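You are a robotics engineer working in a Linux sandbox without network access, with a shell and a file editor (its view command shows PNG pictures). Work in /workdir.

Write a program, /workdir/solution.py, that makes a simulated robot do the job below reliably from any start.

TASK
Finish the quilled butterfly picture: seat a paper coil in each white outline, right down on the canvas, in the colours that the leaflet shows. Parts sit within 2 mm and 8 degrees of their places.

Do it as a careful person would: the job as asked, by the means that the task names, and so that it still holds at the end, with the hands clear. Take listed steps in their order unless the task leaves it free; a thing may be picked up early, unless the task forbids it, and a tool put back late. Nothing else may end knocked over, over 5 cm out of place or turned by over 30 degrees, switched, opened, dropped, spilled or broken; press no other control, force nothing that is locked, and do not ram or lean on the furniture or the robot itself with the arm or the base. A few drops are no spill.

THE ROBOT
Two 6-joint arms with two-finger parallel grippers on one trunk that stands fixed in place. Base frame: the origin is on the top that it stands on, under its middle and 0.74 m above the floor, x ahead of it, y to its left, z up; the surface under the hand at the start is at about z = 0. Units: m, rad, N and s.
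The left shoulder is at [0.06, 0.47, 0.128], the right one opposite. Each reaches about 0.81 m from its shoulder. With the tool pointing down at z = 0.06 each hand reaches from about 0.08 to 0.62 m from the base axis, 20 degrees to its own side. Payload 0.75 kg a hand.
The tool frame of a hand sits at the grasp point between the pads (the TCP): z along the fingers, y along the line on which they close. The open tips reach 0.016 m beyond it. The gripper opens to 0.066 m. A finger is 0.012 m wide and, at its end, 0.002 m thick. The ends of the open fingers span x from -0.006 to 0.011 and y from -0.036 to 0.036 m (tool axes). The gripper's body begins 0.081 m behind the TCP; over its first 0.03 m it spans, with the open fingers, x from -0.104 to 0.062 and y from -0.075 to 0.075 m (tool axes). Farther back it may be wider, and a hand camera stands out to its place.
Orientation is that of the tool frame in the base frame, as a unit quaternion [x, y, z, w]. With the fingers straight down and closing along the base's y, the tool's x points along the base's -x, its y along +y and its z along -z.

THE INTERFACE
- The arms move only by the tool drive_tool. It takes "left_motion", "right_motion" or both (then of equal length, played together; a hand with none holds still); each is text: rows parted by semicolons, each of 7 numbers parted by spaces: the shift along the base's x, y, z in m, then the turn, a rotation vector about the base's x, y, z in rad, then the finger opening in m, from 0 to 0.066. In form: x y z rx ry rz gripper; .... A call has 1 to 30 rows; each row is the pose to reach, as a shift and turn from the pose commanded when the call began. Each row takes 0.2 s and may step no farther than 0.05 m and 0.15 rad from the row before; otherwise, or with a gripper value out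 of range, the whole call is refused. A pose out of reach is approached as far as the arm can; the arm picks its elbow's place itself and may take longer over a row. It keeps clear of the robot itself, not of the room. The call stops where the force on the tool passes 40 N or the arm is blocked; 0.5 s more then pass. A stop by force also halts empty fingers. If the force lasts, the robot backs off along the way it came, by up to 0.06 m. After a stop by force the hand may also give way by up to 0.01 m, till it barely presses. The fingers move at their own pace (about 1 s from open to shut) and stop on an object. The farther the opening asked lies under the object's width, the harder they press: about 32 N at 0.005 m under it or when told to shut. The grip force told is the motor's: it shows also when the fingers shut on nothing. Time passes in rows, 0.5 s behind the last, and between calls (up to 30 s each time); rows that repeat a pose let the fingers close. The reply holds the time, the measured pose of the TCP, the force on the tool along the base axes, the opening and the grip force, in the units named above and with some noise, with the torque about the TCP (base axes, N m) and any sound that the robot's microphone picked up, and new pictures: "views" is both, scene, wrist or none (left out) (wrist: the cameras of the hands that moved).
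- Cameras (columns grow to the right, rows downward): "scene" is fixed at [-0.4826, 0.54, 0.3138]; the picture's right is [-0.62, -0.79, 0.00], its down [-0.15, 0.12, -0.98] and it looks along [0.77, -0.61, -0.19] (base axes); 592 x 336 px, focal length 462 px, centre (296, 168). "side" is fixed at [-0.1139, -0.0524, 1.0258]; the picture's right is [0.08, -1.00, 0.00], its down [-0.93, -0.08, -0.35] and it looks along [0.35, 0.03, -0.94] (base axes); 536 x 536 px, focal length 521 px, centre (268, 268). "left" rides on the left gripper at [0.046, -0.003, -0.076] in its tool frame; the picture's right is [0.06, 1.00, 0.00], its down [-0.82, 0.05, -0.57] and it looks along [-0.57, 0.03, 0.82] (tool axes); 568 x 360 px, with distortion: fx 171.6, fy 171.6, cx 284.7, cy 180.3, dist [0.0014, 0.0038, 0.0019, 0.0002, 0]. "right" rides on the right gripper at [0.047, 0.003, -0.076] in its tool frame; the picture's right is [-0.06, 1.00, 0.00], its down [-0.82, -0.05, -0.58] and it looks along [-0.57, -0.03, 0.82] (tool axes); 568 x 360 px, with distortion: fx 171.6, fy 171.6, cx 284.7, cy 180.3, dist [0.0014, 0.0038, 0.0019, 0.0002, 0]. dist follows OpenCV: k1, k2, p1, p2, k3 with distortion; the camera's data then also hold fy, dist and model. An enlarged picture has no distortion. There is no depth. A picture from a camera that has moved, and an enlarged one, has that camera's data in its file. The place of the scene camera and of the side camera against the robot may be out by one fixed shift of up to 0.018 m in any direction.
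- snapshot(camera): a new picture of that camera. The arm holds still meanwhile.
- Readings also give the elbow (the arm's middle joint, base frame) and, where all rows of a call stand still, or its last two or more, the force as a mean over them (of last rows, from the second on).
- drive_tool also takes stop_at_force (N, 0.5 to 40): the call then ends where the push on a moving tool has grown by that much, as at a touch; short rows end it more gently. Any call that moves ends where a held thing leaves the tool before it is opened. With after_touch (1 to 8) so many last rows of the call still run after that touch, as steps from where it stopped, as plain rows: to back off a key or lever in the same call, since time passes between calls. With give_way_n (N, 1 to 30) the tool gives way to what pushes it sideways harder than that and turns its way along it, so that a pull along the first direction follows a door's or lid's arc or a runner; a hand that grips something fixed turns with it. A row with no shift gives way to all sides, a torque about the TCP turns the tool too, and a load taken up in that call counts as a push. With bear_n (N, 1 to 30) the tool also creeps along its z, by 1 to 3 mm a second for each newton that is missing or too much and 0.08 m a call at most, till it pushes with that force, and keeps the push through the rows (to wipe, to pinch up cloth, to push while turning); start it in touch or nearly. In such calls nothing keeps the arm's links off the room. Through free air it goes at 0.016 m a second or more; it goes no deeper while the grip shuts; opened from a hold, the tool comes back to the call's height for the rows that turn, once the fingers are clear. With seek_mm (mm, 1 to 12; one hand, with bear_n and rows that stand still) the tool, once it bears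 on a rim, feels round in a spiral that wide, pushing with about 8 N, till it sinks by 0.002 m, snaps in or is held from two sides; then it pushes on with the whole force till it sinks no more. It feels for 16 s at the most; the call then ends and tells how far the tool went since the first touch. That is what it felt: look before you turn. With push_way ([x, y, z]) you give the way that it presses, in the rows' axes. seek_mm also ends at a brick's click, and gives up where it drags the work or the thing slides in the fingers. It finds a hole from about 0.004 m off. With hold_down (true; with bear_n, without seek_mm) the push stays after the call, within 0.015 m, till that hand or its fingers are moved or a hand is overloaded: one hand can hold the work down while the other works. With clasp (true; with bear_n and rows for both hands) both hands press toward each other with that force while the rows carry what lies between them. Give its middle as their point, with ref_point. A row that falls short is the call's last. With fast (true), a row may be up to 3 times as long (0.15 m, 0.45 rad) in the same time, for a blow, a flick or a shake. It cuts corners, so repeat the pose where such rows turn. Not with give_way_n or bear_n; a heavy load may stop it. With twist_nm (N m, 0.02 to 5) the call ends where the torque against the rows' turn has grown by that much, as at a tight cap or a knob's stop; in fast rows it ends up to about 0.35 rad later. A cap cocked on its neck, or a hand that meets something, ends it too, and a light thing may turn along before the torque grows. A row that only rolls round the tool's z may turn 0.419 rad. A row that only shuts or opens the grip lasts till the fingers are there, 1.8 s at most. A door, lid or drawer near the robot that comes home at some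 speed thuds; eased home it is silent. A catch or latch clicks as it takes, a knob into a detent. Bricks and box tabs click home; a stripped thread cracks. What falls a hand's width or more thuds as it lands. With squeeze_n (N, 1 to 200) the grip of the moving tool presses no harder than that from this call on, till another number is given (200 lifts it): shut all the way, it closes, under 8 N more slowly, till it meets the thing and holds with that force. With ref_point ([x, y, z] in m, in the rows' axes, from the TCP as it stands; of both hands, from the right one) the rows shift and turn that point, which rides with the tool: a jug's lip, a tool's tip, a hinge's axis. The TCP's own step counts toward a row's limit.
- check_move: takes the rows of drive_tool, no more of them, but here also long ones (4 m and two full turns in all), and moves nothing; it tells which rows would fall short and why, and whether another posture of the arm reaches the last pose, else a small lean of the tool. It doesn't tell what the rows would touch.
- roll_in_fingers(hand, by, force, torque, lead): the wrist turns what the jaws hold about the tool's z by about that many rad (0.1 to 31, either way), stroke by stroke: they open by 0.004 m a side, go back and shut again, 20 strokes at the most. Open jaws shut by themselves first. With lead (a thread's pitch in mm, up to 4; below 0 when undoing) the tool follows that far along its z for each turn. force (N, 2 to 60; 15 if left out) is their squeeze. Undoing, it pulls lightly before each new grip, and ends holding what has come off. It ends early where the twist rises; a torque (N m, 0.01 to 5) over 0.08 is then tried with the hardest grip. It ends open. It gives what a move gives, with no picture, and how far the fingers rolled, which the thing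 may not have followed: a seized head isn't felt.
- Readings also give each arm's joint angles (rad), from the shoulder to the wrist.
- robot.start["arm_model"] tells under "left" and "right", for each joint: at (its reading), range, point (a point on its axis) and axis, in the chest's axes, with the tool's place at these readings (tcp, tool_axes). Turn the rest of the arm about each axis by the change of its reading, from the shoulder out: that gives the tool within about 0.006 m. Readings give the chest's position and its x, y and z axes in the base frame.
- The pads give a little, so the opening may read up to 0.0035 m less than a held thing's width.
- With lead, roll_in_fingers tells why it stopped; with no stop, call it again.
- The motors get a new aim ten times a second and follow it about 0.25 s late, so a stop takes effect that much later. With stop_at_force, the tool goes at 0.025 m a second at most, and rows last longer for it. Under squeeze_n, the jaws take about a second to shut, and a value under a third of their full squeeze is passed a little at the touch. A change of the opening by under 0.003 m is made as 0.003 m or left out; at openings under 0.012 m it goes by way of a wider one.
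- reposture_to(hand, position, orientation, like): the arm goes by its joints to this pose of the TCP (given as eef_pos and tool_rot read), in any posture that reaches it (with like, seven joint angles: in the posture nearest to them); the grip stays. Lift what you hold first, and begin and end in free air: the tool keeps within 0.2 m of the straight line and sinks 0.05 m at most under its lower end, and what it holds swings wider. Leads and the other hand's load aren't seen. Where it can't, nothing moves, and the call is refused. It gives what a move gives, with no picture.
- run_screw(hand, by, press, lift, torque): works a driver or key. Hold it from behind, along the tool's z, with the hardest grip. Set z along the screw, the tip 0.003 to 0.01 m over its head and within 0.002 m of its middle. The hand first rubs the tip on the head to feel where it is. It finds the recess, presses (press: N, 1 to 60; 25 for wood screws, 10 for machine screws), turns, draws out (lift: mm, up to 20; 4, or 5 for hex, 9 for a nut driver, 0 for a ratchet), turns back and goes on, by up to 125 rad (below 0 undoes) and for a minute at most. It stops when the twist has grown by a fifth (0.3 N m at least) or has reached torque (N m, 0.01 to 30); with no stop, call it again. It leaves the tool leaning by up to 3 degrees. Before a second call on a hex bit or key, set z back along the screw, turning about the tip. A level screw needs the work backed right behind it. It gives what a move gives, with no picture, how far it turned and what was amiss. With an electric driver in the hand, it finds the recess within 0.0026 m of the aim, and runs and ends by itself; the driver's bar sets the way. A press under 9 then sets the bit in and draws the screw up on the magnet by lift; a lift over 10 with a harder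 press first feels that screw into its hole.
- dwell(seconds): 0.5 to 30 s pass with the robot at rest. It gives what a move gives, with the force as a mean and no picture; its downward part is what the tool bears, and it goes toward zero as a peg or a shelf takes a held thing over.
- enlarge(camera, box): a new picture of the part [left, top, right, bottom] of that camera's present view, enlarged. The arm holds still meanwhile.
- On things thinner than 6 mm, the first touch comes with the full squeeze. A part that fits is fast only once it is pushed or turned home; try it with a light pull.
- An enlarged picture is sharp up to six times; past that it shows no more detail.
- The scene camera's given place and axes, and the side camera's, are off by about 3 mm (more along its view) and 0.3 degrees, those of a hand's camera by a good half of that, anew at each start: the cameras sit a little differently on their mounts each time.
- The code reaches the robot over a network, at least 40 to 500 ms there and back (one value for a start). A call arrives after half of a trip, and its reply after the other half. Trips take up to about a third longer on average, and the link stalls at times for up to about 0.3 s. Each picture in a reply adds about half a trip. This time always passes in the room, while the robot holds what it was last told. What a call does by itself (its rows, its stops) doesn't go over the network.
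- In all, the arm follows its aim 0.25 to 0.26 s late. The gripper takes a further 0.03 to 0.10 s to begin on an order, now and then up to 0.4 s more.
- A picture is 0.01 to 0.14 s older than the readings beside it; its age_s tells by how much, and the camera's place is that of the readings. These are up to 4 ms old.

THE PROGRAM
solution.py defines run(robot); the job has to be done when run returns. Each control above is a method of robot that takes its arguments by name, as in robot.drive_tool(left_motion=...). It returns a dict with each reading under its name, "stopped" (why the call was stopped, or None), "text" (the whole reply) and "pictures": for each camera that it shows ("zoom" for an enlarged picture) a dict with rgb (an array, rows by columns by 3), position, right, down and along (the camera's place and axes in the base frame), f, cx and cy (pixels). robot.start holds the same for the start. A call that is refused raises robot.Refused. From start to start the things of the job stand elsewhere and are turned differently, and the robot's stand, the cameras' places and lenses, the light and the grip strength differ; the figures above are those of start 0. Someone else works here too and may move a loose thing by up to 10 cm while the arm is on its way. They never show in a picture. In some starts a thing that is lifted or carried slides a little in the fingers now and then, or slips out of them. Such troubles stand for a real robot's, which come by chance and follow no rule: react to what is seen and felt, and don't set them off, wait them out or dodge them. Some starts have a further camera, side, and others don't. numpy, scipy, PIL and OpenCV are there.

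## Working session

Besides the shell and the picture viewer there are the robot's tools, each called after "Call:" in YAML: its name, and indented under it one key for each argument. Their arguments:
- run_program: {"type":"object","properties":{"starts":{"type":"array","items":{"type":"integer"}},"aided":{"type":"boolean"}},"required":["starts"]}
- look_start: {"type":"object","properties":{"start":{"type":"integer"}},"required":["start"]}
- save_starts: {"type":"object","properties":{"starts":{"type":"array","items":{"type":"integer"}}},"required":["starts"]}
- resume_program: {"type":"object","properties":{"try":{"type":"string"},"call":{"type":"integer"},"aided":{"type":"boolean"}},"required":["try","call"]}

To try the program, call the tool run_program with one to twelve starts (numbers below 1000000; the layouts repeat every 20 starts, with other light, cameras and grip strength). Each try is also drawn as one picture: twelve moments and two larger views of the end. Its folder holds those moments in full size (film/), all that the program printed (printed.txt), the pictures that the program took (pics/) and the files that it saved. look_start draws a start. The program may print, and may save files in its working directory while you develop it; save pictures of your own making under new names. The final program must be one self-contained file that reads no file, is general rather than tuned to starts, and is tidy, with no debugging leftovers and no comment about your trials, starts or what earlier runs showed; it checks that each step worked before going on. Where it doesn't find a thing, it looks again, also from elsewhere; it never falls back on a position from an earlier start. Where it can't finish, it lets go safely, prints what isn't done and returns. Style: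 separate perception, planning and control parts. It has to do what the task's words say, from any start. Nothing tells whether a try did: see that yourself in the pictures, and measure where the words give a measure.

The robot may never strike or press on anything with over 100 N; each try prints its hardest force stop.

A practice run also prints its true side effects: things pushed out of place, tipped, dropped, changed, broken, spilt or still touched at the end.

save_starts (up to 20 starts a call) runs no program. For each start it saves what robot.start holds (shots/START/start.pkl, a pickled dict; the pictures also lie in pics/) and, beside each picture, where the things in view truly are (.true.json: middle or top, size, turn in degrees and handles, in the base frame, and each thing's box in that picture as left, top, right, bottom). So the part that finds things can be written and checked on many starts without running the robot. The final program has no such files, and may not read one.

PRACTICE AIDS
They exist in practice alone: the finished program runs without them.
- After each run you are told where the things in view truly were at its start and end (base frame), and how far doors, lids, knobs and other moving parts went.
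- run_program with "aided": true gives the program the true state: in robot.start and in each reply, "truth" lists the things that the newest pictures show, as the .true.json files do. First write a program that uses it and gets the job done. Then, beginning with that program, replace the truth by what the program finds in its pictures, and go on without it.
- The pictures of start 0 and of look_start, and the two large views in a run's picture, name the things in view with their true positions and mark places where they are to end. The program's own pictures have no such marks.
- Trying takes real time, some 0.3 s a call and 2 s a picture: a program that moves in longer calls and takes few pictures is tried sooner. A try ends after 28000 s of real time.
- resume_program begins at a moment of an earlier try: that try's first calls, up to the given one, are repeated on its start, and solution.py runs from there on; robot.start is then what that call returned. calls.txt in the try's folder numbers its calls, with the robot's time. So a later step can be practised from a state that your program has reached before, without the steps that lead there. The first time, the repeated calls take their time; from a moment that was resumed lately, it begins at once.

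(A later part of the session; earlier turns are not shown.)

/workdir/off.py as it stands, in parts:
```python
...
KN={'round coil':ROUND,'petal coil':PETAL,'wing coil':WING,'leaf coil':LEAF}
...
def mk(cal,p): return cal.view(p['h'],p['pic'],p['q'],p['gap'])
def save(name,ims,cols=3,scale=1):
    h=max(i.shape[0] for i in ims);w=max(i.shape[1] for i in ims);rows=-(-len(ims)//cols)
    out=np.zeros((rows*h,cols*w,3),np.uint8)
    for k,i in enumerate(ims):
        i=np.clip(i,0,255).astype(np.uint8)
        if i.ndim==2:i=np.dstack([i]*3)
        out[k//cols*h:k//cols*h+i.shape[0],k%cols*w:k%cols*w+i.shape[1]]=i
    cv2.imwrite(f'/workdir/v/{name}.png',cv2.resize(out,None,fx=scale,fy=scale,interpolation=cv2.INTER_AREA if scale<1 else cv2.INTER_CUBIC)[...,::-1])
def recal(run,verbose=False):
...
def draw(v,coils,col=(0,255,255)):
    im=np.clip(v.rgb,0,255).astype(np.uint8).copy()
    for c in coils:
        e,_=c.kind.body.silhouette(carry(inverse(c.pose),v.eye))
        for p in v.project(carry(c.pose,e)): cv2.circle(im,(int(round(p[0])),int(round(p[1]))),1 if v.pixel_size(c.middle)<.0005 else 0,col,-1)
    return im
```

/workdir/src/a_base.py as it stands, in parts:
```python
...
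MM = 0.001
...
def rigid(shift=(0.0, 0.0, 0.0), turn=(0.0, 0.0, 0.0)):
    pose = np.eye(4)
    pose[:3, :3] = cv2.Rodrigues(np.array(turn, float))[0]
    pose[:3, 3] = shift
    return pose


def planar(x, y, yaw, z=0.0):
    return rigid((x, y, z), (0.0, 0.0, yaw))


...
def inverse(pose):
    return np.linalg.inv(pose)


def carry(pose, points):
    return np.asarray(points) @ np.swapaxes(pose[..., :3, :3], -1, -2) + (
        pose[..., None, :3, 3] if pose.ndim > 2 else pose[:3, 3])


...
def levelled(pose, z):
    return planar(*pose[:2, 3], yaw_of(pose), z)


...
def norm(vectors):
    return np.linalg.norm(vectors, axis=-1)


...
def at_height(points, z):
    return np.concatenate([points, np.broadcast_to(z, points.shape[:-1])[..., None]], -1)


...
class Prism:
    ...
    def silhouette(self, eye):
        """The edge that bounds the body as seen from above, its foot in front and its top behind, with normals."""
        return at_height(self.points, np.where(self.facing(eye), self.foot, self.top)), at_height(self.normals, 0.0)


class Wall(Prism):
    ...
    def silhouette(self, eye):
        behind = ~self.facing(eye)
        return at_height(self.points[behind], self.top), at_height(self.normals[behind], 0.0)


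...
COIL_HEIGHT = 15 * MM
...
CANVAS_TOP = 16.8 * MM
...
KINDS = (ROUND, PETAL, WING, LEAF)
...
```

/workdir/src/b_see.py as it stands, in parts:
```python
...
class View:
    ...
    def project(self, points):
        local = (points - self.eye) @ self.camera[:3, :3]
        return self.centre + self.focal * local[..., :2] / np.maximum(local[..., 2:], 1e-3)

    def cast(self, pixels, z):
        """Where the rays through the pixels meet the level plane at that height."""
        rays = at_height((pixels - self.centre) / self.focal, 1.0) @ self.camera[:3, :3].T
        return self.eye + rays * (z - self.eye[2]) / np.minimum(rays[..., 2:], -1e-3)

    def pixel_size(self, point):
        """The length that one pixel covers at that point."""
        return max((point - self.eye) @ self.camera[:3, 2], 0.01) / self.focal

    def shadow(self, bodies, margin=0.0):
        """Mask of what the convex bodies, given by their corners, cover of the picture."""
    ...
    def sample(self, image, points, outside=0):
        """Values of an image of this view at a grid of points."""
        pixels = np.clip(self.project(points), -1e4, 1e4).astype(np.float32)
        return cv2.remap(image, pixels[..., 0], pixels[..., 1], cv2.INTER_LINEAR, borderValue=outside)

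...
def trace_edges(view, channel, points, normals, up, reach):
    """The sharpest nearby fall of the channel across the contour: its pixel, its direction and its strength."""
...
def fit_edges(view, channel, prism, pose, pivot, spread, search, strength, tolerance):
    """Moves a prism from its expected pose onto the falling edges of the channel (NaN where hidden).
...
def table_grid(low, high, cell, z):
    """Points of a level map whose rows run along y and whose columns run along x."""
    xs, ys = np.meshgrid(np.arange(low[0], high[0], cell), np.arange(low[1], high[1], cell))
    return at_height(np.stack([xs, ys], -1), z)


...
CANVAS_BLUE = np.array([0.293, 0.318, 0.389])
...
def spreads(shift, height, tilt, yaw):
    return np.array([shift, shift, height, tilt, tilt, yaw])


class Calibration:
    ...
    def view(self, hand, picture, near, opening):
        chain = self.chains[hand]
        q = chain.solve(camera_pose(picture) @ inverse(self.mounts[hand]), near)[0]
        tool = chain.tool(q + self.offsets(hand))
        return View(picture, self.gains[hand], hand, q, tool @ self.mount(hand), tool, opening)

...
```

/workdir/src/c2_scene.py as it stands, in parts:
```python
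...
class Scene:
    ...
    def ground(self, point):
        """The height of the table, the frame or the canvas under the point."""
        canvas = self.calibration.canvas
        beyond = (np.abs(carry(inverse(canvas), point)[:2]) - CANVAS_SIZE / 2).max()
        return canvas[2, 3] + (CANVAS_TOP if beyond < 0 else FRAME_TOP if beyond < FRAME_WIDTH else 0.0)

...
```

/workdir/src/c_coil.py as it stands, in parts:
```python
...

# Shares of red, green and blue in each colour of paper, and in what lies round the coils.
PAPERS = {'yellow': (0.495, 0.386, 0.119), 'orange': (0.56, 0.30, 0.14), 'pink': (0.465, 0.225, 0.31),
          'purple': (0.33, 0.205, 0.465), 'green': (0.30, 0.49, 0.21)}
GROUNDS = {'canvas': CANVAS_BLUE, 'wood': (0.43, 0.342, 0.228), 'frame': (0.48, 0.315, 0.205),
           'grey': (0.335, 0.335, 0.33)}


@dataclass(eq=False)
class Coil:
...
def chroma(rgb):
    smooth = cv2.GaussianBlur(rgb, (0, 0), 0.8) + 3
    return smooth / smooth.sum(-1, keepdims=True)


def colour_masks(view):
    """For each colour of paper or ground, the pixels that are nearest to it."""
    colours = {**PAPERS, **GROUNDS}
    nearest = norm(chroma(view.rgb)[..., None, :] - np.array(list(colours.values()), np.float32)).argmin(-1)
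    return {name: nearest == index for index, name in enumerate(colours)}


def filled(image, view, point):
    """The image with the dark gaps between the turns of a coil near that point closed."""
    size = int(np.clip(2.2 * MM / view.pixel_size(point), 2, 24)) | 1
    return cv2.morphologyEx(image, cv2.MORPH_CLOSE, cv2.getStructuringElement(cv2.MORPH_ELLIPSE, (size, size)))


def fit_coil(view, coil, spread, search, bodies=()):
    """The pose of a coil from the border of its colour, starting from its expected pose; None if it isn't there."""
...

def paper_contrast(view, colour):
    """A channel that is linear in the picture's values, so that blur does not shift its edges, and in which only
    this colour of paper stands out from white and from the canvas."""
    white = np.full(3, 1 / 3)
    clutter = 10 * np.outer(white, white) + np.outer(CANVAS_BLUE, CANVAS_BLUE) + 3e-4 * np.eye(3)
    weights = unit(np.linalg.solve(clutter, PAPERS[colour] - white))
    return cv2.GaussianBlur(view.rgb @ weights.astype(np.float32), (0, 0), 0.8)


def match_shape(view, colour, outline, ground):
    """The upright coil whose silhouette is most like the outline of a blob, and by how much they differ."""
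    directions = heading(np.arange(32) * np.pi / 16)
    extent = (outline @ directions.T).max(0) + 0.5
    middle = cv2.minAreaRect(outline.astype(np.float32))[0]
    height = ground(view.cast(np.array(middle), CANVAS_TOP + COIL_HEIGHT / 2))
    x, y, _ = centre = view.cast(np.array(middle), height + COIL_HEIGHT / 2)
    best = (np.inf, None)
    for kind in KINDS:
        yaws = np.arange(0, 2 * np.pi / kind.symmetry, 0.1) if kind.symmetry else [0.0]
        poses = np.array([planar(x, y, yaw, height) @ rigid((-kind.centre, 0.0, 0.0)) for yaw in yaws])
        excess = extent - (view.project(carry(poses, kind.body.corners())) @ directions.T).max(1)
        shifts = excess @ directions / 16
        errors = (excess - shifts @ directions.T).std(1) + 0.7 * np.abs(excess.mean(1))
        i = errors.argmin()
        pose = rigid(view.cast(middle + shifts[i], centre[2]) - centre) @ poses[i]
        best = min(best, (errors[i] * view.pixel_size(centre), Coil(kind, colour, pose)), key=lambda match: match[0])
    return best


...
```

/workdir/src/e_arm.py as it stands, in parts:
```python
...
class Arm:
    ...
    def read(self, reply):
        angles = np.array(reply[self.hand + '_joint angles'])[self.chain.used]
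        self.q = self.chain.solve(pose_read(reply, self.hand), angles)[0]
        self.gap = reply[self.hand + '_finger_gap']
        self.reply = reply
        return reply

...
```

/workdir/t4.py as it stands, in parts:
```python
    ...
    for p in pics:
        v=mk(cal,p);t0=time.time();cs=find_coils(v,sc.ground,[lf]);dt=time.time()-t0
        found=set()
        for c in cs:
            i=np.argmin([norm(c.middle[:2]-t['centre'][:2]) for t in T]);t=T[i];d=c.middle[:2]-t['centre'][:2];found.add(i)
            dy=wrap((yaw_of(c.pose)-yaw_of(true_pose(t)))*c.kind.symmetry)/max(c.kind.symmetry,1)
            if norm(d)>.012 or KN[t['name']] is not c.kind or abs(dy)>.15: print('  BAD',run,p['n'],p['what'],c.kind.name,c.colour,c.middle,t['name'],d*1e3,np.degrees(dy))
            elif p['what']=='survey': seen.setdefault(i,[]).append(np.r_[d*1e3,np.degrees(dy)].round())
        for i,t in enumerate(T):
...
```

View /workdir/v/m.png

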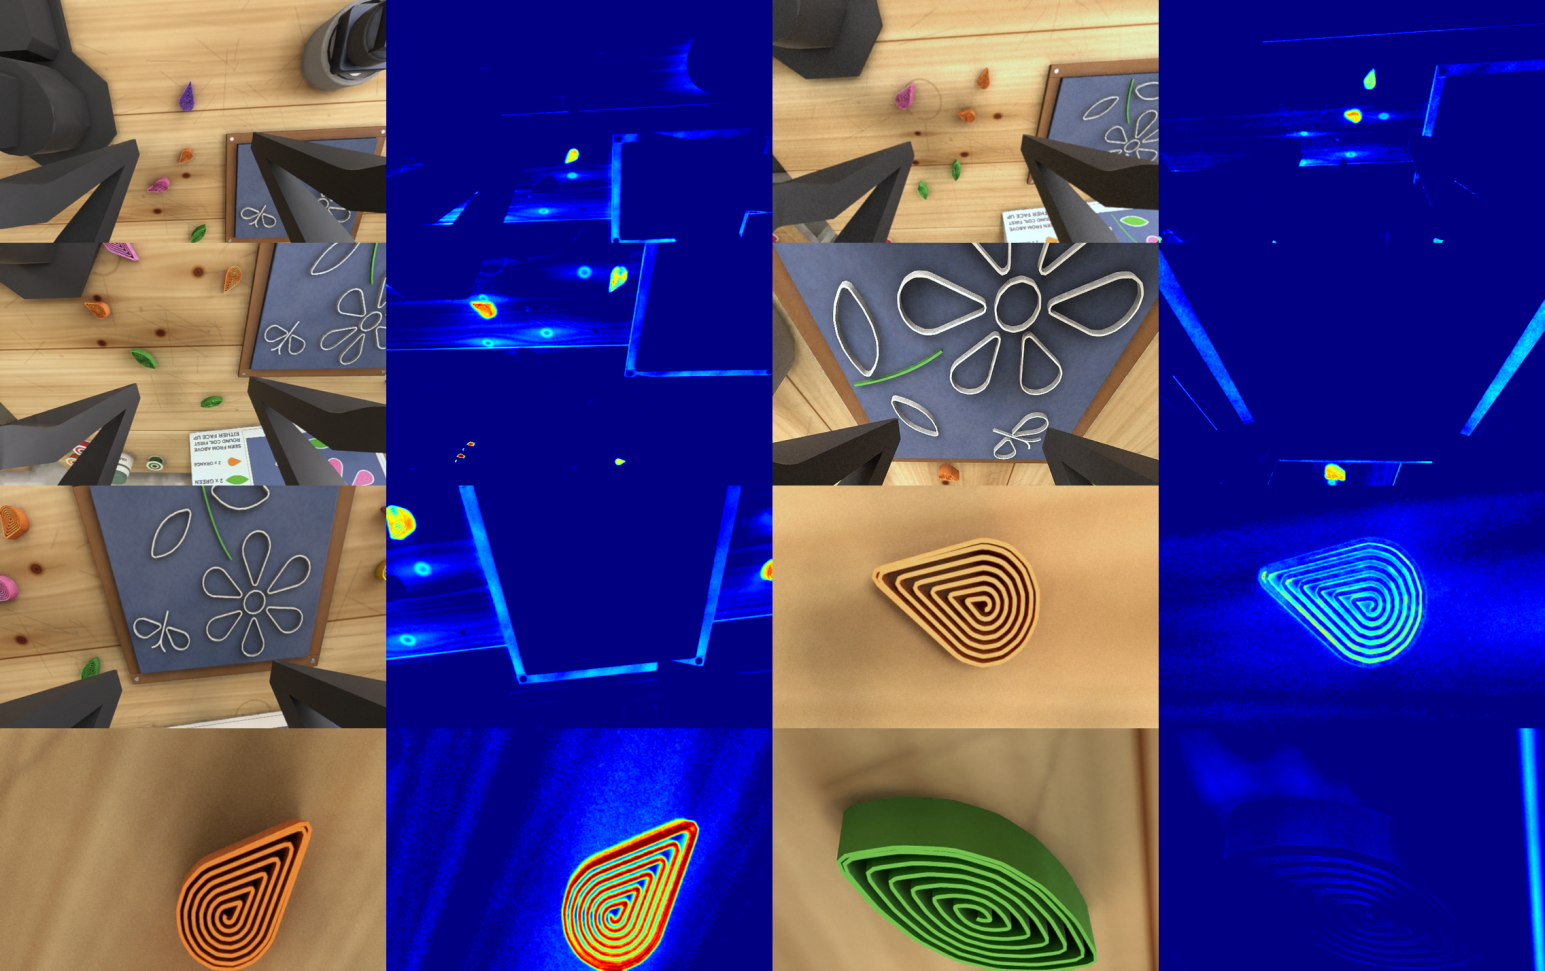

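```bash
cd /workdir && python3 - <<'E'
s=open('/workdir/src/c_coil.py').read()
s=s.replace("""GROUNDS = {'canvas': CANVAS_BLUE, 'wood': (0.43, 0.342, 0.228), 'frame': (0.48, 0.315, 0.205),
           'grey': (0.335, 0.335, 0.33)}
""","""GROUNDS = {'canvas': CANVAS_BLUE, 'wood': (0.43, 0.342, 0.228), 'grey': (0.335, 0.335, 0.33)}
""")
a=s.index('def colour_masks');b=s.index('def filled')
s=s[:a]+'''def likenesses(view):
    """For each colour of paper or ground, a map from 1 where a pixel clearly has it to -1 where it clearly hasn't."""
    colours = {**PAPERS, **GROUNDS}
    distances = norm(chroma(view.rgb) - np.array(list(colours.values()), np.float32)[:, None, None])
    return {name: np.clip((np.delete(distances, i, 0).min(0) - distances[i]) / 0.06, -1, 1)
            for i, name in enumerate(colours)}


'''+s[b:]
a=s.index('def match_shape')
s=s[:a]+'''def match_shape(view, likeness, hidden, kind, point):
    """The upright pose near the point at which a coil of this kind covers its colour best, and how well (up to 1)."""
    cell, half = 0.8 * MM, 52
    grid = table_grid(point[:2] - 70.5 * cell, point[:2] + 70 * cell, cell, point[2])
    seen = view.sample((~hidden).astype(np.float32), grid)
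    paper = cv2.morphologyEx(view.sample(likeness, grid, -1), cv2.MORPH_CLOSE, np.ones((3, 3), np.uint8)) * seen
    blurred = cv2.GaussianBlur(paper, (0, 0), 1.5)
    best = (-np.inf,)
    for yaw in np.arange(0, 2 * np.pi / kind.symmetry, 0.08) if kind.symmetry else [0.0]:
        pose = planar(*point[:2], yaw, point[2] - COIL_HEIGHT / 2) @ rigid((-kind.centre, 0.0, 0.0))
        corners = (view.cast(view.project(carry(pose, kind.body.corners())), point[2]) - point)[:, :2] / cell + half
        shape = np.zeros((2 * half + 1,) * 2, np.uint8)
        cv2.fillConvexPoly(shape, cv2.convexHull(np.round(16 * corners).astype(np.int32)), 1, shift=4)
        _, score, _, place = cv2.minMaxLoc(cv2.matchTemplate(blurred, shape.astype(np.float32), cv2.TM_CCORR))
        if score > best[0]:
            best = (score, pose, shape, place)
    _, pose, shape, (column, row) = best
    paper, seen = (image[row:row + len(shape), column:column + len(shape)] for image in (paper, seen))
    beside = cv2.distanceTransform(1 - shape, cv2.DIST_L2, 3) * cell
    quality = paper[shape > 0].mean() - paper[(beside > 2 * MM) & (beside < 6 * MM)].clip(0).mean()
    return rigid(grid[row + half, column + half] - point) @ pose, quality * (seen[beside < 2 * MM].mean() > 0.93)


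def find_coils(view, wanted, ground, bodies=()):
    """The coils of the wanted kinds and colours that the view shows whole, with the quality of each match.

    ground gives the height of what lies under a point, and the bodies hide what is behind them."""
    hidden = view.fingers | view.shadow(bodies, 3 * MM)
    maps, found = likenesses(view), []
    for colour in {colour for _, colour in wanted}:
        mask = ((maps[colour] > 0.3) & ~hidden).astype(np.uint8)
        mask = filled(mask, view, view.cast(np.flip(mask.shape) * (0.5, 0.3), 0.0))
        _, _, stats, centroids = cv2.connectedComponentsWithStats(mask)
        for area, centroid in zip(stats[1:, cv2.CC_STAT_AREA], centroids[1:]):
            point = view.cast(centroid, ground(view.cast(centroid, CANVAS_TOP + COIL_HEIGHT / 2)) + COIL_HEIGHT / 2)
            pixel = view.pixel_size(point)
            if area * pixel ** 2 < 120 * MM ** 2 or pixel > 1.8 * MM or view.eye[2] < 0.55 * norm(view.eye - point):
                continue
            matches = [(*match_shape(view, maps[colour], hidden, kind, point), kind)
                       for kind, its_colour in wanted if its_colour == colour]
            pose, quality, kind = max(matches, key=lambda match: match[1])
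            if quality > 0.25:
                coil = Coil(kind, colour, pose)
                fit = fit_coil(view, coil, spreads(2 * MM, 0.5 * MM, 0.003, 0.1), 2.5 * MM, bodies)
                found.append((Coil(kind, colour, levelled(fit.pose, pose[2, 3])) if fit else coil, quality))
    return found
'''
open('/workdir/src/c_coil.py','w').write(s)
s=open('/workdir/t4.py').read()
s=s.replace("cs=find_coils(v,sc.ground,[lf]);","cq=find_coils(v,WANT,sc.ground,[lf]);cs=[c for c,q in cq];").replace("for c in cs:","for c,q in cq:").replace("np.degrees(dy))\n            elif","np.degrees(dy),'q',q)\n            elif").replace("np.r_[d*1e3,np.degrees(dy)]","np.r_[d*1e3,np.degrees(dy),q*100]").replace("elif p['what']=='survey'","elif p['what']=='survey' or q<.5")
open('/workdir/t4.py','w').write(s)
E
echo "WANT={(ROUND,'yellow'),(PETAL,'pink'),(PETAL,'purple'),(WING,'orange'),(LEAF,'green')}" >> off.py
OMP_NUM_THREADS=1 python3 t4.py | sed 's/array//g'
```

```text
  miss 020_start0 32 leaflet leaf coil [0.421, -0.365, 0.008] 1.47
  BAD 020_start0 34 survey wing orange [0.704 0.267 0.008] petal coil [447.844 -18.634] 167.08958485988518 q 0.34945816
020_start0 0.10388755798339844
    round coil [0.237, 0.167, 0.008] [([ 2.,  1.,  0., 74.]), ([ 2.,  3.,  0., 70.])]
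    petal coil [0.256, 0.286, 0.008] [([ 2., -3., -2., 88.]), ([ 3.,  1.,  2., 84.]), ([ 3.,  3.,  1., 84.])]
    petal coil [0.184, 0.288, 0.008] [([ 3.,  1.,  0., 65.]), ([ 3.,  4., -0., 61.])]
    petal coil [0.047, -0.233, 0.008] [([-3., -0., -1., 60.])]
    petal coil [0.186, 0.165, 0.008] [([ 1.,  1.,  1., 86.]), ([ 1.,  3.,  3., 84.])]
    petal coil [0.206, -0.303, 0.008] [([-5., -1.,  0., 90.]), ([-4., -0., -1., 87.])]
    petal coil [0.246, 0.226, 0.008] [([ 1., -3., -1., 69.]), ([ 1.,  1.,  0., 60.]), ([ 2.,  3., -1., 54.])]
    leaf coil [0.321, -0.228, 0.008] [([-3., -0., -2., 67.]), ([-2., -0.,  3., 62.])]
    leaf coil [0.421, -0.365, 0.008] [([-4., -3.,  3., 80.]), ([-2., -2.,  4., 69.])]
    wing coil [0.148, -0.245, 0.008] [([-4., -0., -3., 51.]), ([-3., -1., -3., 58.])]
    wing coil [0.135, -0.35, 0.008] [([-4.,  1., -1., 62.])]
  miss 020_start5 10 cal wing coil [0.149, -0.201, 0.008] 0.97
  BAD 020_start5 23 cal round yellow [0.225 0.109 0.02 ] round coil [-10.78  -18.415] 0.0 q 0.28101453
  BAD 020_start5 34 survey wing orange [0.62  0.276 0.008] petal coil [288.447 -42.364] -114.74309041802172 q 0.4257618
  BAD 020_start5 73 survey wing orange [ 0.181 -0.406  0.008] wing coil [ 3.806 -1.747] 147.5019741662795 q 0.6984567
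  miss 020_start5 73 survey wing coil [0.149, -0.201, 0.008] 1.0
020_start5 0.10970544815063477
    round coil [0.236, 0.127, 0.008] [([ 1., -0.,  0., 78.]), ([ 0.,  3.,  0., 71.])]
    petal coil [0.332, 0.318, 0.008] [([-1.,  0., -0., 79.]), ([-1.,  2.,  1., 72.])]
    petal coil [0.14, 0.307, 0.008] [([-1.,  1., -0., 68.]), ([-2.,  3., -3., 63.])]
    petal coil [0.038, -0.211, 0.008] [([ 1., -4.,  2., 62.])]
    petal coil [0.009, 0.123, 0.008] [([ 1., -1.,  0., 64.])]
    petal coil [0.11, -0.345, 0.008] [([ 3., -3.,  2., 88.])]
    petal coil [0.314, 0.15, 0.008] [([ 1., -1., -0., 66.]), ([ 1.,  3.,  5., 58.])]
    leaf coil [0.36, -0.219, 0.008] [([ 1.,  2., -2., 75.]), ([ 3., -1.,  5., 67.]), ([ 3., -0.,  5., 64.])]
    leaf coil [0.258, -0.349, 0.008] [([ 3., -2.,  1., 78.])]
    wing coil [0.149, -0.201, 0.008] [([-0., -2., -0., 37.]), ([ 0., -4., -2., 80.])]
    wing coil [0.177, -0.404, 0.008] None
  miss 020_start7 23 cal round coil [0.208, 0.171, 0.008] 1.07
  BAD 020_start7 34 survey wing orange [0.698 0.273 0.009] petal coil [254.567  54.414] 93.67324722093173 q 0.3448304
  miss 020_start7 61 close petal petal coil [0.322, 0.164, 0.008] 0.15
020_start7 0.10752987861633301
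    round coil [0.208, 0.171, 0.008] [([-4., -1.,  0., 66.]), ([-4.,  0.,  0., 66.]), ([-5., -1.,  0., 48.])]
    petal coil [0.443, 0.219, 0.008] [([-3., -2.,  0., 84.]), ([-3., -1., -0., 78.]), ([-2., -0., -0., 68.])]
    petal coil [0.344, 0.304, 0.008] [([-3., -1.,  1., 53.]), ([-4., -0.,  1., 47.])]
    petal coil [0.017, -0.2, 0.008] [([-3., -2., -2., 56.])]
    petal coil [0.322, 0.164, 0.008] [([-3., -2., -0., 83.]), ([-4., -2.,  1., 78.])]
    petal coil [0.257, -0.436, 0.008] [([-3.,  1., -0., 94.])]
    petal coil [0.348, 0.243, 0.008] [([-4., -1.,  1., 52.]), ([-3., -0., -2., 43.])]
    leaf coil [0.292, -0.228, 0.008] [([-4.,  1., -1., 70.]), ([-4.,  1.,  2., 55.]), ([-3., -2.,  2., 54.])]
    leaf coil [0.228, -0.322, 0.008] [([-3.,  0.,  0., 82.]), ([-3., -1.,  0., 76.])]
    wing coil [0.213, -0.253, 0.008] [([-3., -2., -1., 66.]), ([-2., -4.,  1., 70.])]
    wing coil [0.025, -0.327, 0.008] [([ 0., -2.,  2., 56.])]
  miss 020_start12 30 first wing coil [0.175, -0.222, 0.008] 0.91
  BAD 020_start12 34 survey wing orange [0.737 0.321 0.009] petal coil [377.643  33.642] 138.84057194302486 q 0.2533467
  miss 020_start12 42 close round round coil [0.285, 0.228, 0.008] 0.15
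  miss 020_start12 53 close petal petal coil [0.344, 0.203, 0.008] 0.14
  miss 020_start12 96 close leaf leaf coil [0.351, -0.283, 0.008] 0.15
020_start12 0.08488655090332031
    round coil [0.285, 0.228, 0.008] [([-4.,  1.,  0., 40.]), ([-5., -0.,  0., 61.]), ([-5., -0.,  0., 59.]), ([-5.,  2.,  0., 50.])]
    petal coil [0.359, 0.287, 0.008] [([-4., -0.,  0., 75.]), ([-5., -1.,  3., 71.])]
    petal coil [0.308, 0.361, 0.008] [([-3.,  1., -0., 65.]), ([-3.,  0., -5., 55.])]
    petal coil [0.059, -0.073, 0.008] [([-6.,  2., -1., 49.])]
    petal coil [0.246, 0.284, 0.008] [([-5.,  1., -1., 76.]), ([-6., -1.,  0., 81.]), ([-6., -2., -1., 81.])]
    petal coil [0.194, -0.355, 0.008] [([-11.,   0.,   0.,  85.])]
    petal coil [0.344, 0.203, 0.008] [([-5., -1., -0., 64.]), ([-5., -1.,  1., 53.])]
    leaf coil [0.351, -0.283, 0.008] [([-11.,   0.,  -1.,  70.]), ([-11.,  -1.,  -3.,  57.])]
    leaf coil [0.406, -0.368, 0.008] [([-12.,  -1.,  -4.,  80.]), ([-9., -2., -3., 82.]), ([-10.,  -3.,  -4.,  66.])]
    wing coil [0.232, -0.254, 0.008] [([-10.,  -0.,   5.,  73.]), ([-9.,  0., -1., 69.]), ([-8.,  1.,  3., 48.])]
    wing coil [0.175, -0.222, 0.008] [([-8., -0., -0., 35.]), ([-7., -1., -0., 40.])]
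```

```bash
cd /workdir && cat > t5.py <<'E'
from off import *
ims=[]
for run,n,col,box in(('020_start12',42,'yellow',None),('020_start12',53,'purple',None),('020_start12',77,'orange',None),('020_start12',30,'orange',(0,110,120,185)),('020_start5',73,'orange',(80,50,220,140)),('020_start5',73,'orange',(260,20,400,110))):
    L,st,cal,pics=recal(run);p=[p for p in pics if p['n']>=n][0];v=mk(cal,p)
    l=likenesses(v)[col];pair=[v.rgb,cv2.applyColorMap(np.clip(l*127+128,0,255).astype(np.uint8),cv2.COLORMAP_JET)[...,::-1]]
    if box: pair=[cv2.resize(np.ascontiguousarray(x[box[1]:box[3],box[0]:box[2]]),(568,357),interpolation=cv2.INTER_NEAREST) for x in pair]
    ims+=pair
save('m',ims,4,.68)
L,st,cal,pics=recal('020_start0')
for p in pics:
    if p['what']=='close wing':
        v=mk(cal,p);x=v.rgb;c=chroma(x)
        if p is [q for q in pics if q['what']=='close wing'][3]:
            for col in range(38,120,8): print(x[70,col].round(),c[70,col])
p=[p for p in pics if p['n']==34][0];v=mk(cal,p);print('lid',v.rgb[270,285],chroma(v.rgb)[270,285])
E
OMP_NUM_THREADS=1 python3 t5.py
```

```text
[65. 25. 21.] [0.56  0.235 0.205]
[71. 28. 22.] [0.564 0.243 0.193]
[84. 39. 22.] [0.566 0.273 0.161]
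[86. 40. 22.] [0.568 0.273 0.158]
[87. 41. 23.] [0.565 0.273 0.162]
[108.  61.  30.] [0.534 0.309 0.157]
[133.  89.  47.] [0.489 0.329 0.182]
[143. 100.  59.] [0.47  0.331 0.199]
[151. 112.  68.] [0.452 0.338 0.21 ]
[159. 122.  76.] [0.442 0.34  0.218]
[159. 123.  78.] [0.44 0.34 0.22]
lid [185.031  58.702  63.357] [0.603 0.19  0.207]
```

View /workdir/v/m.png

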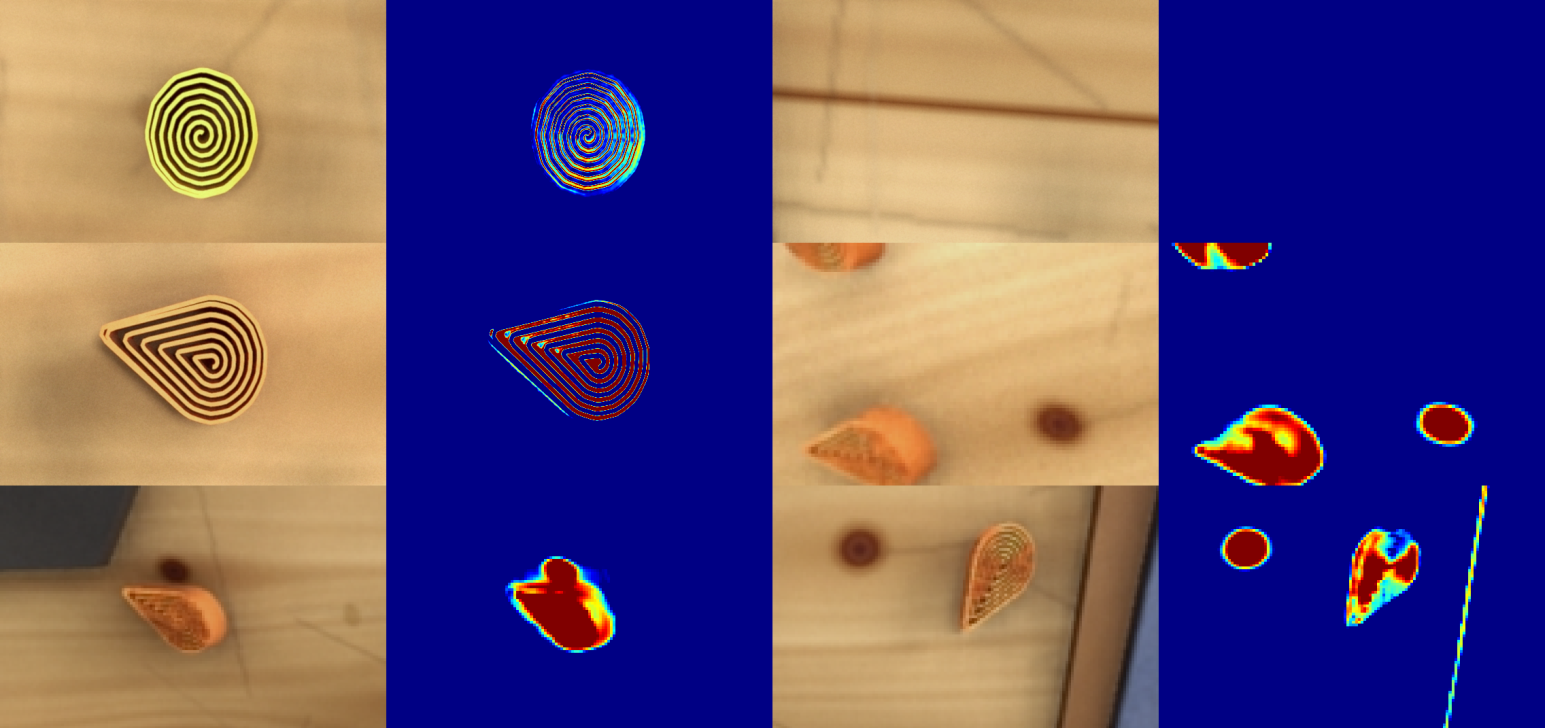

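```bash
cd /workdir && python3 - <<'E'
s=open('/workdir/src/c_coil.py').read()
a=s.index('# Shares of red');b=s.index('@dataclass')
s=s[:a]+'''# Shares of red, green and blue in each colour of paper, in shade and in glare, and in what lies round the coils.
PAPERS = {'yellow': ((0.495, 0.386, 0.119), (0.42, 0.42, 0.16)), 'orange': ((0.56, 0.30, 0.14), (0.53, 0.32, 0.15)),
          'pink': ((0.465, 0.225, 0.31), (0.42, 0.25, 0.33)), 'purple': ((0.33, 0.205, 0.465), (0.345, 0.22, 0.435)),
          'green': ((0.30, 0.49, 0.21), (0.27, 0.54, 0.19))}
GROUNDS = {'canvas': (CANVAS_BLUE,), 'wood': ((0.43, 0.342, 0.228),), 'grey': ((0.335, 0.335, 0.33),),
           'red': ((0.62, 0.17, 0.21),)}


'''+s[b:]
a=s.index('def likenesses');b=s.index('def paper_contrast')
s=s[:a]+'''def colour_distance(shares, shades):
    return np.min([norm(shares - np.float32(shade)) for shade in shades], 0)


def filled(image, pixel):
    """The image with the dark gaps between the turns of a coil closed. pixel is the length that a pixel covers."""
    size = int(np.clip(2.2 * MM / pixel, 2, 24)) | 1
    return cv2.morphologyEx(image, cv2.MORPH_CLOSE, cv2.getStructuringElement(cv2.MORPH_ELLIPSE, (size, size)))


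def likenesses(view, pixel):
    """For each colour of paper or ground, a map from 1 where a pixel clearly has it to -1 where it clearly hasn't."""
    shares = chroma(view.rgb)
    distances = {name: colour_distance(shares, shades) for name, shades in {**PAPERS, **GROUNDS}.items()}
    nearest, second = np.sort(list(distances.values()), 0)[:2]
    maps = {name: np.clip((np.where(distance > nearest, nearest, second) - distance) / 0.06, -1, 1)
            for name, distance in distances.items()}
    # Knots in the wood have the hue of orange paper, but they are much darker than their surroundings.
    red = filled(np.clip(view.rgb[..., 0], 1, 255).astype(np.uint8), pixel)
    around = cv2.medianBlur(red, int(np.clip(0.04 / pixel, 9, 201)) | 1)
    maps['orange'] = np.minimum(maps['orange'], np.maximum(6 * (red / around - 0.62), -1).astype(np.float32))
    return maps


def fit_coil(view, coil, spread, search, bodies=()):
    """The pose of a coil from the border of its colour, starting from its expected pose; None if it isn't there."""
    shares = chroma(view.rgb)
    hidden = view.fingers | view.shadow(bodies)
    inside = shares[view.shadow([coil.corners()]) & ~hidden]
    paper = inside[colour_distance(inside, PAPERS[coil.colour]) < 0.08]
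    if len(paper) < 20 + 0.2 * len(inside):
        return None
    likeness = filled(-colour_distance(shares, [*PAPERS[coil.colour], np.median(paper, 0)]), view.pixel_size(coil.middle))
    fit = fit_edges(view, np.where(hidden, np.nan, likeness), coil.kind.body, coil.pose, coil.middle, spread, search,
                    0.012, 0.5 * MM)
    return fit if fit.matched > 12 and fit.share > 0.6 else None


'''+s[b:]
s=s.replace("PAPERS[colour] - white","PAPERS[colour][0] - white")
s=s.replace('''    maps, found = likenesses(view), []
''','''    typical = view.pixel_size(view.cast(np.flip(hidden.shape) * (0.5, 0.3), COIL_HEIGHT))
    maps, found = likenesses(view, typical), []
''').replace('''        mask = ((maps[colour] > 0.3) & ~hidden).astype(np.uint8)
        mask = filled(mask, view, view.cast(np.flip(mask.shape) * (0.5, 0.3), 0.0))
''','''        mask = filled(((maps[colour] > 0.3) & ~hidden).astype(np.uint8), typical)
''')
open('/workdir/src/c_coil.py','w').write(s)
E
OMP_NUM_THREADS=1 python3 t4.py | sed 's/array//g' | grep -E "BAD|miss|wing|round|^0"
```

```text
  miss 020_start0 32 leaflet leaf coil [0.421, -0.365, 0.008] 1.47
020_start0 0.164931058883667
    round coil [0.237, 0.167, 0.008] [([ 2.,  1.,  0., 68.]), ([ 2.,  3.,  0., 64.])]
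    wing coil [0.148, -0.245, 0.008] [([-4., -1., -4., 70.]), ([-3., -1., -4., 75.])]
    wing coil [0.135, -0.35, 0.008] [([-4., -0.,  0., 78.])]
  miss 020_start5 10 cal wing coil [0.149, -0.201, 0.008] 0.97
  BAD 020_start5 23 cal round yellow [0.225 0.109 0.02 ] round coil [-10.607 -18.417] 0.0 q 0.2603089
020_start5 0.14730381965637207
    round coil [0.236, 0.127, 0.008] [([ 2., -0.,  0., 77.]), ([ 1.,  3.,  0., 69.])]
    wing coil [0.149, -0.201, 0.008] [([-0., -3., -0., 52.]), ([ 0., -3., -2., 92.])]
    wing coil [0.177, -0.404, 0.008] [([ 3., -3.,  2., 91.])]
  miss 020_start7 23 cal round coil [0.208, 0.171, 0.008] 1.07
  miss 020_start7 61 close petal petal coil [0.322, 0.164, 0.008] 0.15
020_start7 0.1490480899810791
    round coil [0.208, 0.171, 0.008] [([-4., -1.,  0., 67.]), ([-4., -0.,  0., 64.])]
    wing coil [0.213, -0.253, 0.008] [([-3., -2., -0., 81.]), ([-3., -3.,  1., 83.])]
    wing coil [0.025, -0.327, 0.008] [([-1., -3.,  1., 71.])]
  miss 020_start12 30 first wing coil [0.175, -0.222, 0.008] 0.91
  miss 020_start12 53 close petal petal coil [0.344, 0.203, 0.008] 0.14
  miss 020_start12 77 close wing wing coil [0.232, -0.254, 0.008] 0.15
  miss 020_start12 96 close leaf leaf coil [0.351, -0.283, 0.008] 0.15
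020_start12 0.12679576873779297
    round coil [0.285, 0.228, 0.008] [([-4.,  2.,  0., 66.]), ([-5., -1.,  0., 65.]), ([-5., -0.,  0., 60.])]
    wing coil [0.232, -0.254, 0.008] [([-10.,  -1.,   5.,  87.]), ([-9., -1.,  0., 83.])]
    wing coil [0.175, -0.222, 0.008] [([-8., -0.,  0., 48.]), ([-8., -1., -0., 45.])]
```

```bash
cd /workdir && python3 - <<'E'
s=open('/workdir/src/c_coil.py').read()
a=s.index('# Shares of red');b=s.index('GROUNDS')
s=s[:a]+'''# Shares of red, green and blue in each colour of paper, plain, in glare and in shade, and in what lies round it.
PAPERS = {'yellow': ((0.495, 0.386, 0.119), (0.42, 0.42, 0.16), (0.53, 0.39, 0.08)),
          'orange': ((0.56, 0.30, 0.14), (0.53, 0.32, 0.15), (0.65, 0.25, 0.10)),
          'pink': ((0.465, 0.225, 0.31), (0.42, 0.25, 0.33), (0.52, 0.19, 0.29)),
          'purple': ((0.33, 0.205, 0.465), (0.345, 0.22, 0.435), (0.32, 0.17, 0.51)),
          'green': ((0.30, 0.49, 0.21), (0.32, 0.47, 0.21), (0.27, 0.56, 0.17))}
'''+s[b:]
open('/workdir/src/c_coil.py','w').write(s)
E
OMP_NUM_THREADS=1 python3 t4.py | sed 's/array//g' | grep -E "BAD|miss|wing|^0"
cat > t6.py <<'E'
from off import *
# fit sizes per kind from the close-ups
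data={k:[] for k in KINDS};ims=[]
for run in('020_start0','020_start5','020_start7','020_start12'):
    L,st,cal,pics=recal(run);sc=Scene(cal)
    for p in pics:
        if not p['what'].startswith('close'): continue
        v=mk(cal,p);k=[k for k in KINDS if k.name==p['what'][6:]][0]
        T=[t for t in st['truth'] if KN.get(t['name']) is k];pt=v.cast(np.array([284,178.]),.0075)
        t=min(T,key=lambda t:norm(pt[:2]-t['centre'][:2]));best=None
        for kk,col in WANT:
            if kk is k:
                m=likenesses(v,v.pixel_size(pt))[col];pose,q=match_shape(v,m,v.fingers&False,k,pt)
                f=fit_coil(v,Coil(k,col,pose),spreads(.003,.0001,.0003,.2),.003)
                if f and (best is None or f.share>best[0].share): best=(f,col)
        if not best or best[0].share<.7: print('skip',run,p['n'],best and best[0].share);continue
        f,col=best;pose=f.pose
        e,n=k.body.silhouette(carry(inverse(pose),v.eye));n=n@pose[:3,:3].T;px=v.pixel_size(pt)
        shares=chroma(v.rgb);ch=filled(-colour_distance(shares,PAPERS[col]),px)
        # sub-pixel edge: peak of the rgb gradient near the chroma edge
        P,ac,fall=trace_edges(v,ch,carry(pose,e),n,pose[:3,2],7);ok=np.nan_to_num(fall)>.012
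        sm=cv2.GaussianBlur(v.rgb,(0,0),.8);s=np.arange(-3,3.01,.25);pr=P[:,None]+ac[:,None]*s[:,None]
        prof=np.stack([map_coordinates(sm[...,c],[pr[...,1],pr[...,0]],order=1,mode='nearest') for c in range(3)],-1)
        g=norm(prof[:,4:]-prof[:,:-4])**2;sh=(g*s[2:-2]).sum(1)/g.sum(1)
        data[k].append(dict(v=v,pose=pose,P=P[ok],P2=(P+ac*sh[:,None])[ok],ac=ac[ok],idx=np.flatnonzero(ok),top=e[ok,2]>0,run=run,n=p['n']))
        if run=='020_start7': ims.append(draw(v,[Coil(k,col,pose)]))
save('m',ims,4,.68)
for key in('P','P2'):
  for k in KINDS:
    D=data[k];ns=len(k.coil_sizes)
    def res(x,per=False):
        pts,_=k.contour(*x[:ns]*MM);out=[]
        for i,d in enumerate(D):
            a=x[ns+1+3*i:][:3];pose=d['pose']@planar(a[0]*MM,a[1]*MM,a[2]*.03)
            e=at_height(pts[d['idx']],np.where(d['top'],x[ns]*MM,0))
            out.append(((d['v'].project(carry(pose,e))-d[key])*d['ac']).sum(1)*d['v'].pixel_size(pose[:3,3])/MM)
        return out if per else np.concatenate(out)
    r=least_squares(res,np.r_[k.coil_sizes,15,np.zeros(3*len(D))],loss='soft_l1',f_scale=.15)
    per=res(r.x,True);print(key,k.name,len(D),r.x[:ns+1],'rms',np.median(np.abs(r.fun))*1.48,'per view mean',np.array([np.median(p) for p in per]).round(2))
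    if key=='P2':
        acc={}
        for d,p in zip(D,per):
            for i,e in zip(d['idx'],p): acc.setdefault(i,[]).append(e)
        print('   along',np.array([np.median(acc.get(i,[np.nan])) for i in range(len(k.body.points))]).round(2))
E
OMP_NUM_THREADS=1 python3 t6.py
```

```text
  miss 020_start0 32 leaflet leaf coil [0.421, -0.365, 0.008] 1.47
020_start0 0.18111968040466309
    wing coil [0.148, -0.245, 0.008] [([-4., -1., -4., 70.]), ([-3., -1., -4., 75.])]
    wing coil [0.135, -0.35, 0.008] [([-4., -0.,  0., 78.])]
  miss 020_start5 10 cal wing coil [0.149, -0.201, 0.008] 0.97
  BAD 020_start5 23 cal round yellow [0.225 0.109 0.02 ] round coil [-10.607 -18.417] 0.0 q 0.26882848
020_start5 0.18926596641540527
    wing coil [0.149, -0.201, 0.008] [([-0., -3., -0., 52.]), ([ 0., -3., -2., 92.])]
    wing coil [0.177, -0.404, 0.008] [([ 3., -3.,  3., 91.])]
  miss 020_start7 23 cal round coil [0.208, 0.171, 0.008] 1.07
  miss 020_start7 61 close petal petal coil [0.322, 0.164, 0.008] 0.15
020_start7 0.17249178886413574
    wing coil [0.213, -0.253, 0.008] [([-3., -2., -0., 81.]), ([-3., -3.,  1., 83.])]
    wing coil [0.025, -0.327, 0.008] [([-1., -3.,  1., 71.])]
  miss 020_start12 30 first wing coil [0.175, -0.222, 0.008] 0.91
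  miss 020_start12 53 close petal petal coil [0.344, 0.203, 0.008] 0.14
  miss 020_start12 96 close leaf leaf coil [0.351, -0.283, 0.008] 0.15
020_start12 0.16298151016235352
    wing coil [0.232, -0.254, 0.008] [([-10.,  -1.,   5.,  87.]), ([-9., -1.,  0., 83.])]
    wing coil [0.175, -0.222, 0.008] [([-8., -0.,  0., 48.]), ([-8., -1., -0., 45.])]
skip 020_start12 53 None
skip 020_start12 55 None
skip 020_start12 58 None
skip 020_start12 61 None
skip 020_start12 77 None
P round 16 [120.122  15.042] rms 0.1210540835674061 per view mean [-0.01  0.01 -0.    0.02  0.   -0.01 -0.01  0.01  0.    0.01  0.01 -0.    0.02 -0.02  0.01  0.01]
P petal 16 [13.028 30.871  1.726 15.538] rms 0.08954192937946168 per view mean [-0.03  0.02  0.02 -0.02 -0.07 -0.03 -0.04 -0.04  0.09  0.1   0.03  0.06 -0.03 -0.1  -0.04 -0.04]
P wing 15 [10.549 19.589  1.837 15.022] rms 0.09142009300071093 per view mean [-0.04 -0.03  0.01  0.02  0.05 -0.01 -0.02 -0.07 -0.   -0.    0.02 -0.04  0.16 -0.03 -0.08]
P leaf 16 [10.347 24.468  1.363 15.363] rms 0.12125133175604837 per view mean [-0.02  0.04  0.04 -0.02  0.28  0.07  0.16  0.05 -0.07 -0.03 -0.01 -0.07 -0.12 -0.06 -0.06 -0.04]
P2 round 16 [10.929 15.187] rms 0.0960611778188165 per view mean [-0.01  0.01 -0.03 -0.01 -0.    0.01  0.    0.   -0.01  0.03 -0.01  0.01  0.02  0.    0.01 -0.  ]
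   along [-0.03  0.04  0.06 -0.02 -0.03  0.05  0.08 -0.02 -0.04  0.02  0.06 -0.05 -0.05 -0.02 -0.01 -0.02 -0.06  0.01  0.01 -0.05 -0.04  0.03  0.07  0.01 -0.05  0.06  0.06  0.   -0.04  0.03  0.04 -0.05 -0.01
  0.02  0.01 -0.02 -0.05  0.01  0.05 -0.03 -0.02  0.03  0.03 -0.04 -0.08  0.04  0.02 -0.04]
P2 petal 16 [12.94  30.97   1.618 15.662] rms 0.06796636212374106 per view mean [-0.03 -0.   -0.01 -0.03 -0.03 -0.04 -0.   -0.02  0.07  0.05  0.01  0.03 -0.04 -0.08 -0.01 -0.02]
   along [-0.01  0.06  0.17  0.08  0.04  0.07 -0.04  0.01 -0.01 -0.1  -0.03 -0.08 -0.11 -0.01 -0.05 -0.01  0.02  0.01  0.09  0.05  0.08  0.16  0.08 -0.01 -0.06 -0.05 -0.05 -0.04 -0.03 -0.03 -0.03 -0.03 -0.02
 -0.01 -0.02 -0.02  0.17  0.08 -0.   -0.13  0.18  0.   -0.02 -0.01 -0.01 -0.01 -0.01 -0.01 -0.02 -0.03 -0.04 -0.03 -0.04]
P2 wing 15 [10.408 19.695  1.676 15.182] rms 0.06244065395715135 per view mean [-0.05 -0.06 -0.01 -0.01  0.07 -0.01  0.01 -0.03  0.01 -0.05 -0.   -0.01  0.12  0.01 -0.05]
   along [ 0.01  0.01  0.05  0.02 -0.07  0.05 -0.06 -0.03  0.01 -0.04  0.01 -0.07 -0.04  0.02 -0.07  0.03 -0.04 -0.03  0.02 -0.04  0.03  0.03 -0.04  0.01 -0.01 -0.01 -0.   -0.02 -0.02 -0.01 -0.01 -0.01 -0.
 -0.03 -0.02 -0.02  0.1   0.02 -0.   -0.03  0.1  -0.01 -0.02 -0.03 -0.03 -0.02 -0.01 -0.02 -0.01 -0.   -0.01 -0.01 -0.  ]
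P2 leaf 16 [10.293 24.524  1.27  15.5  ] rms 0.10905450891640785 per view mean [-0.03  0.02  0.02 -0.02  0.24  0.07  0.13  0.04 -0.07 -0.04 -0.01 -0.05 -0.09 -0.06 -0.04 -0.05]
   along [-0.16 -0.02  0.01 -0.04  0.04  0.11  0.1  -0.04 -0.08 -0.02 -0.04 -0.15 -0.14 -0.04  0.   -0.08 -0.04  0.1   0.12  0.04 -0.04  0.01 -0.03 -0.19  0.02  0.06 -0.08  0.04  0.05 -0.17 -0.03  0.01 -0.04
  0.03  0.11  0.08 -0.02 -0.06  0.01 -0.01 -0.13 -0.13 -0.01  0.   -0.09 -0.01  0.08  0.13  0.03 -0.04  0.01 -0.01 -0.17  0.04  0.1  -0.08  0.01  0.02]
```

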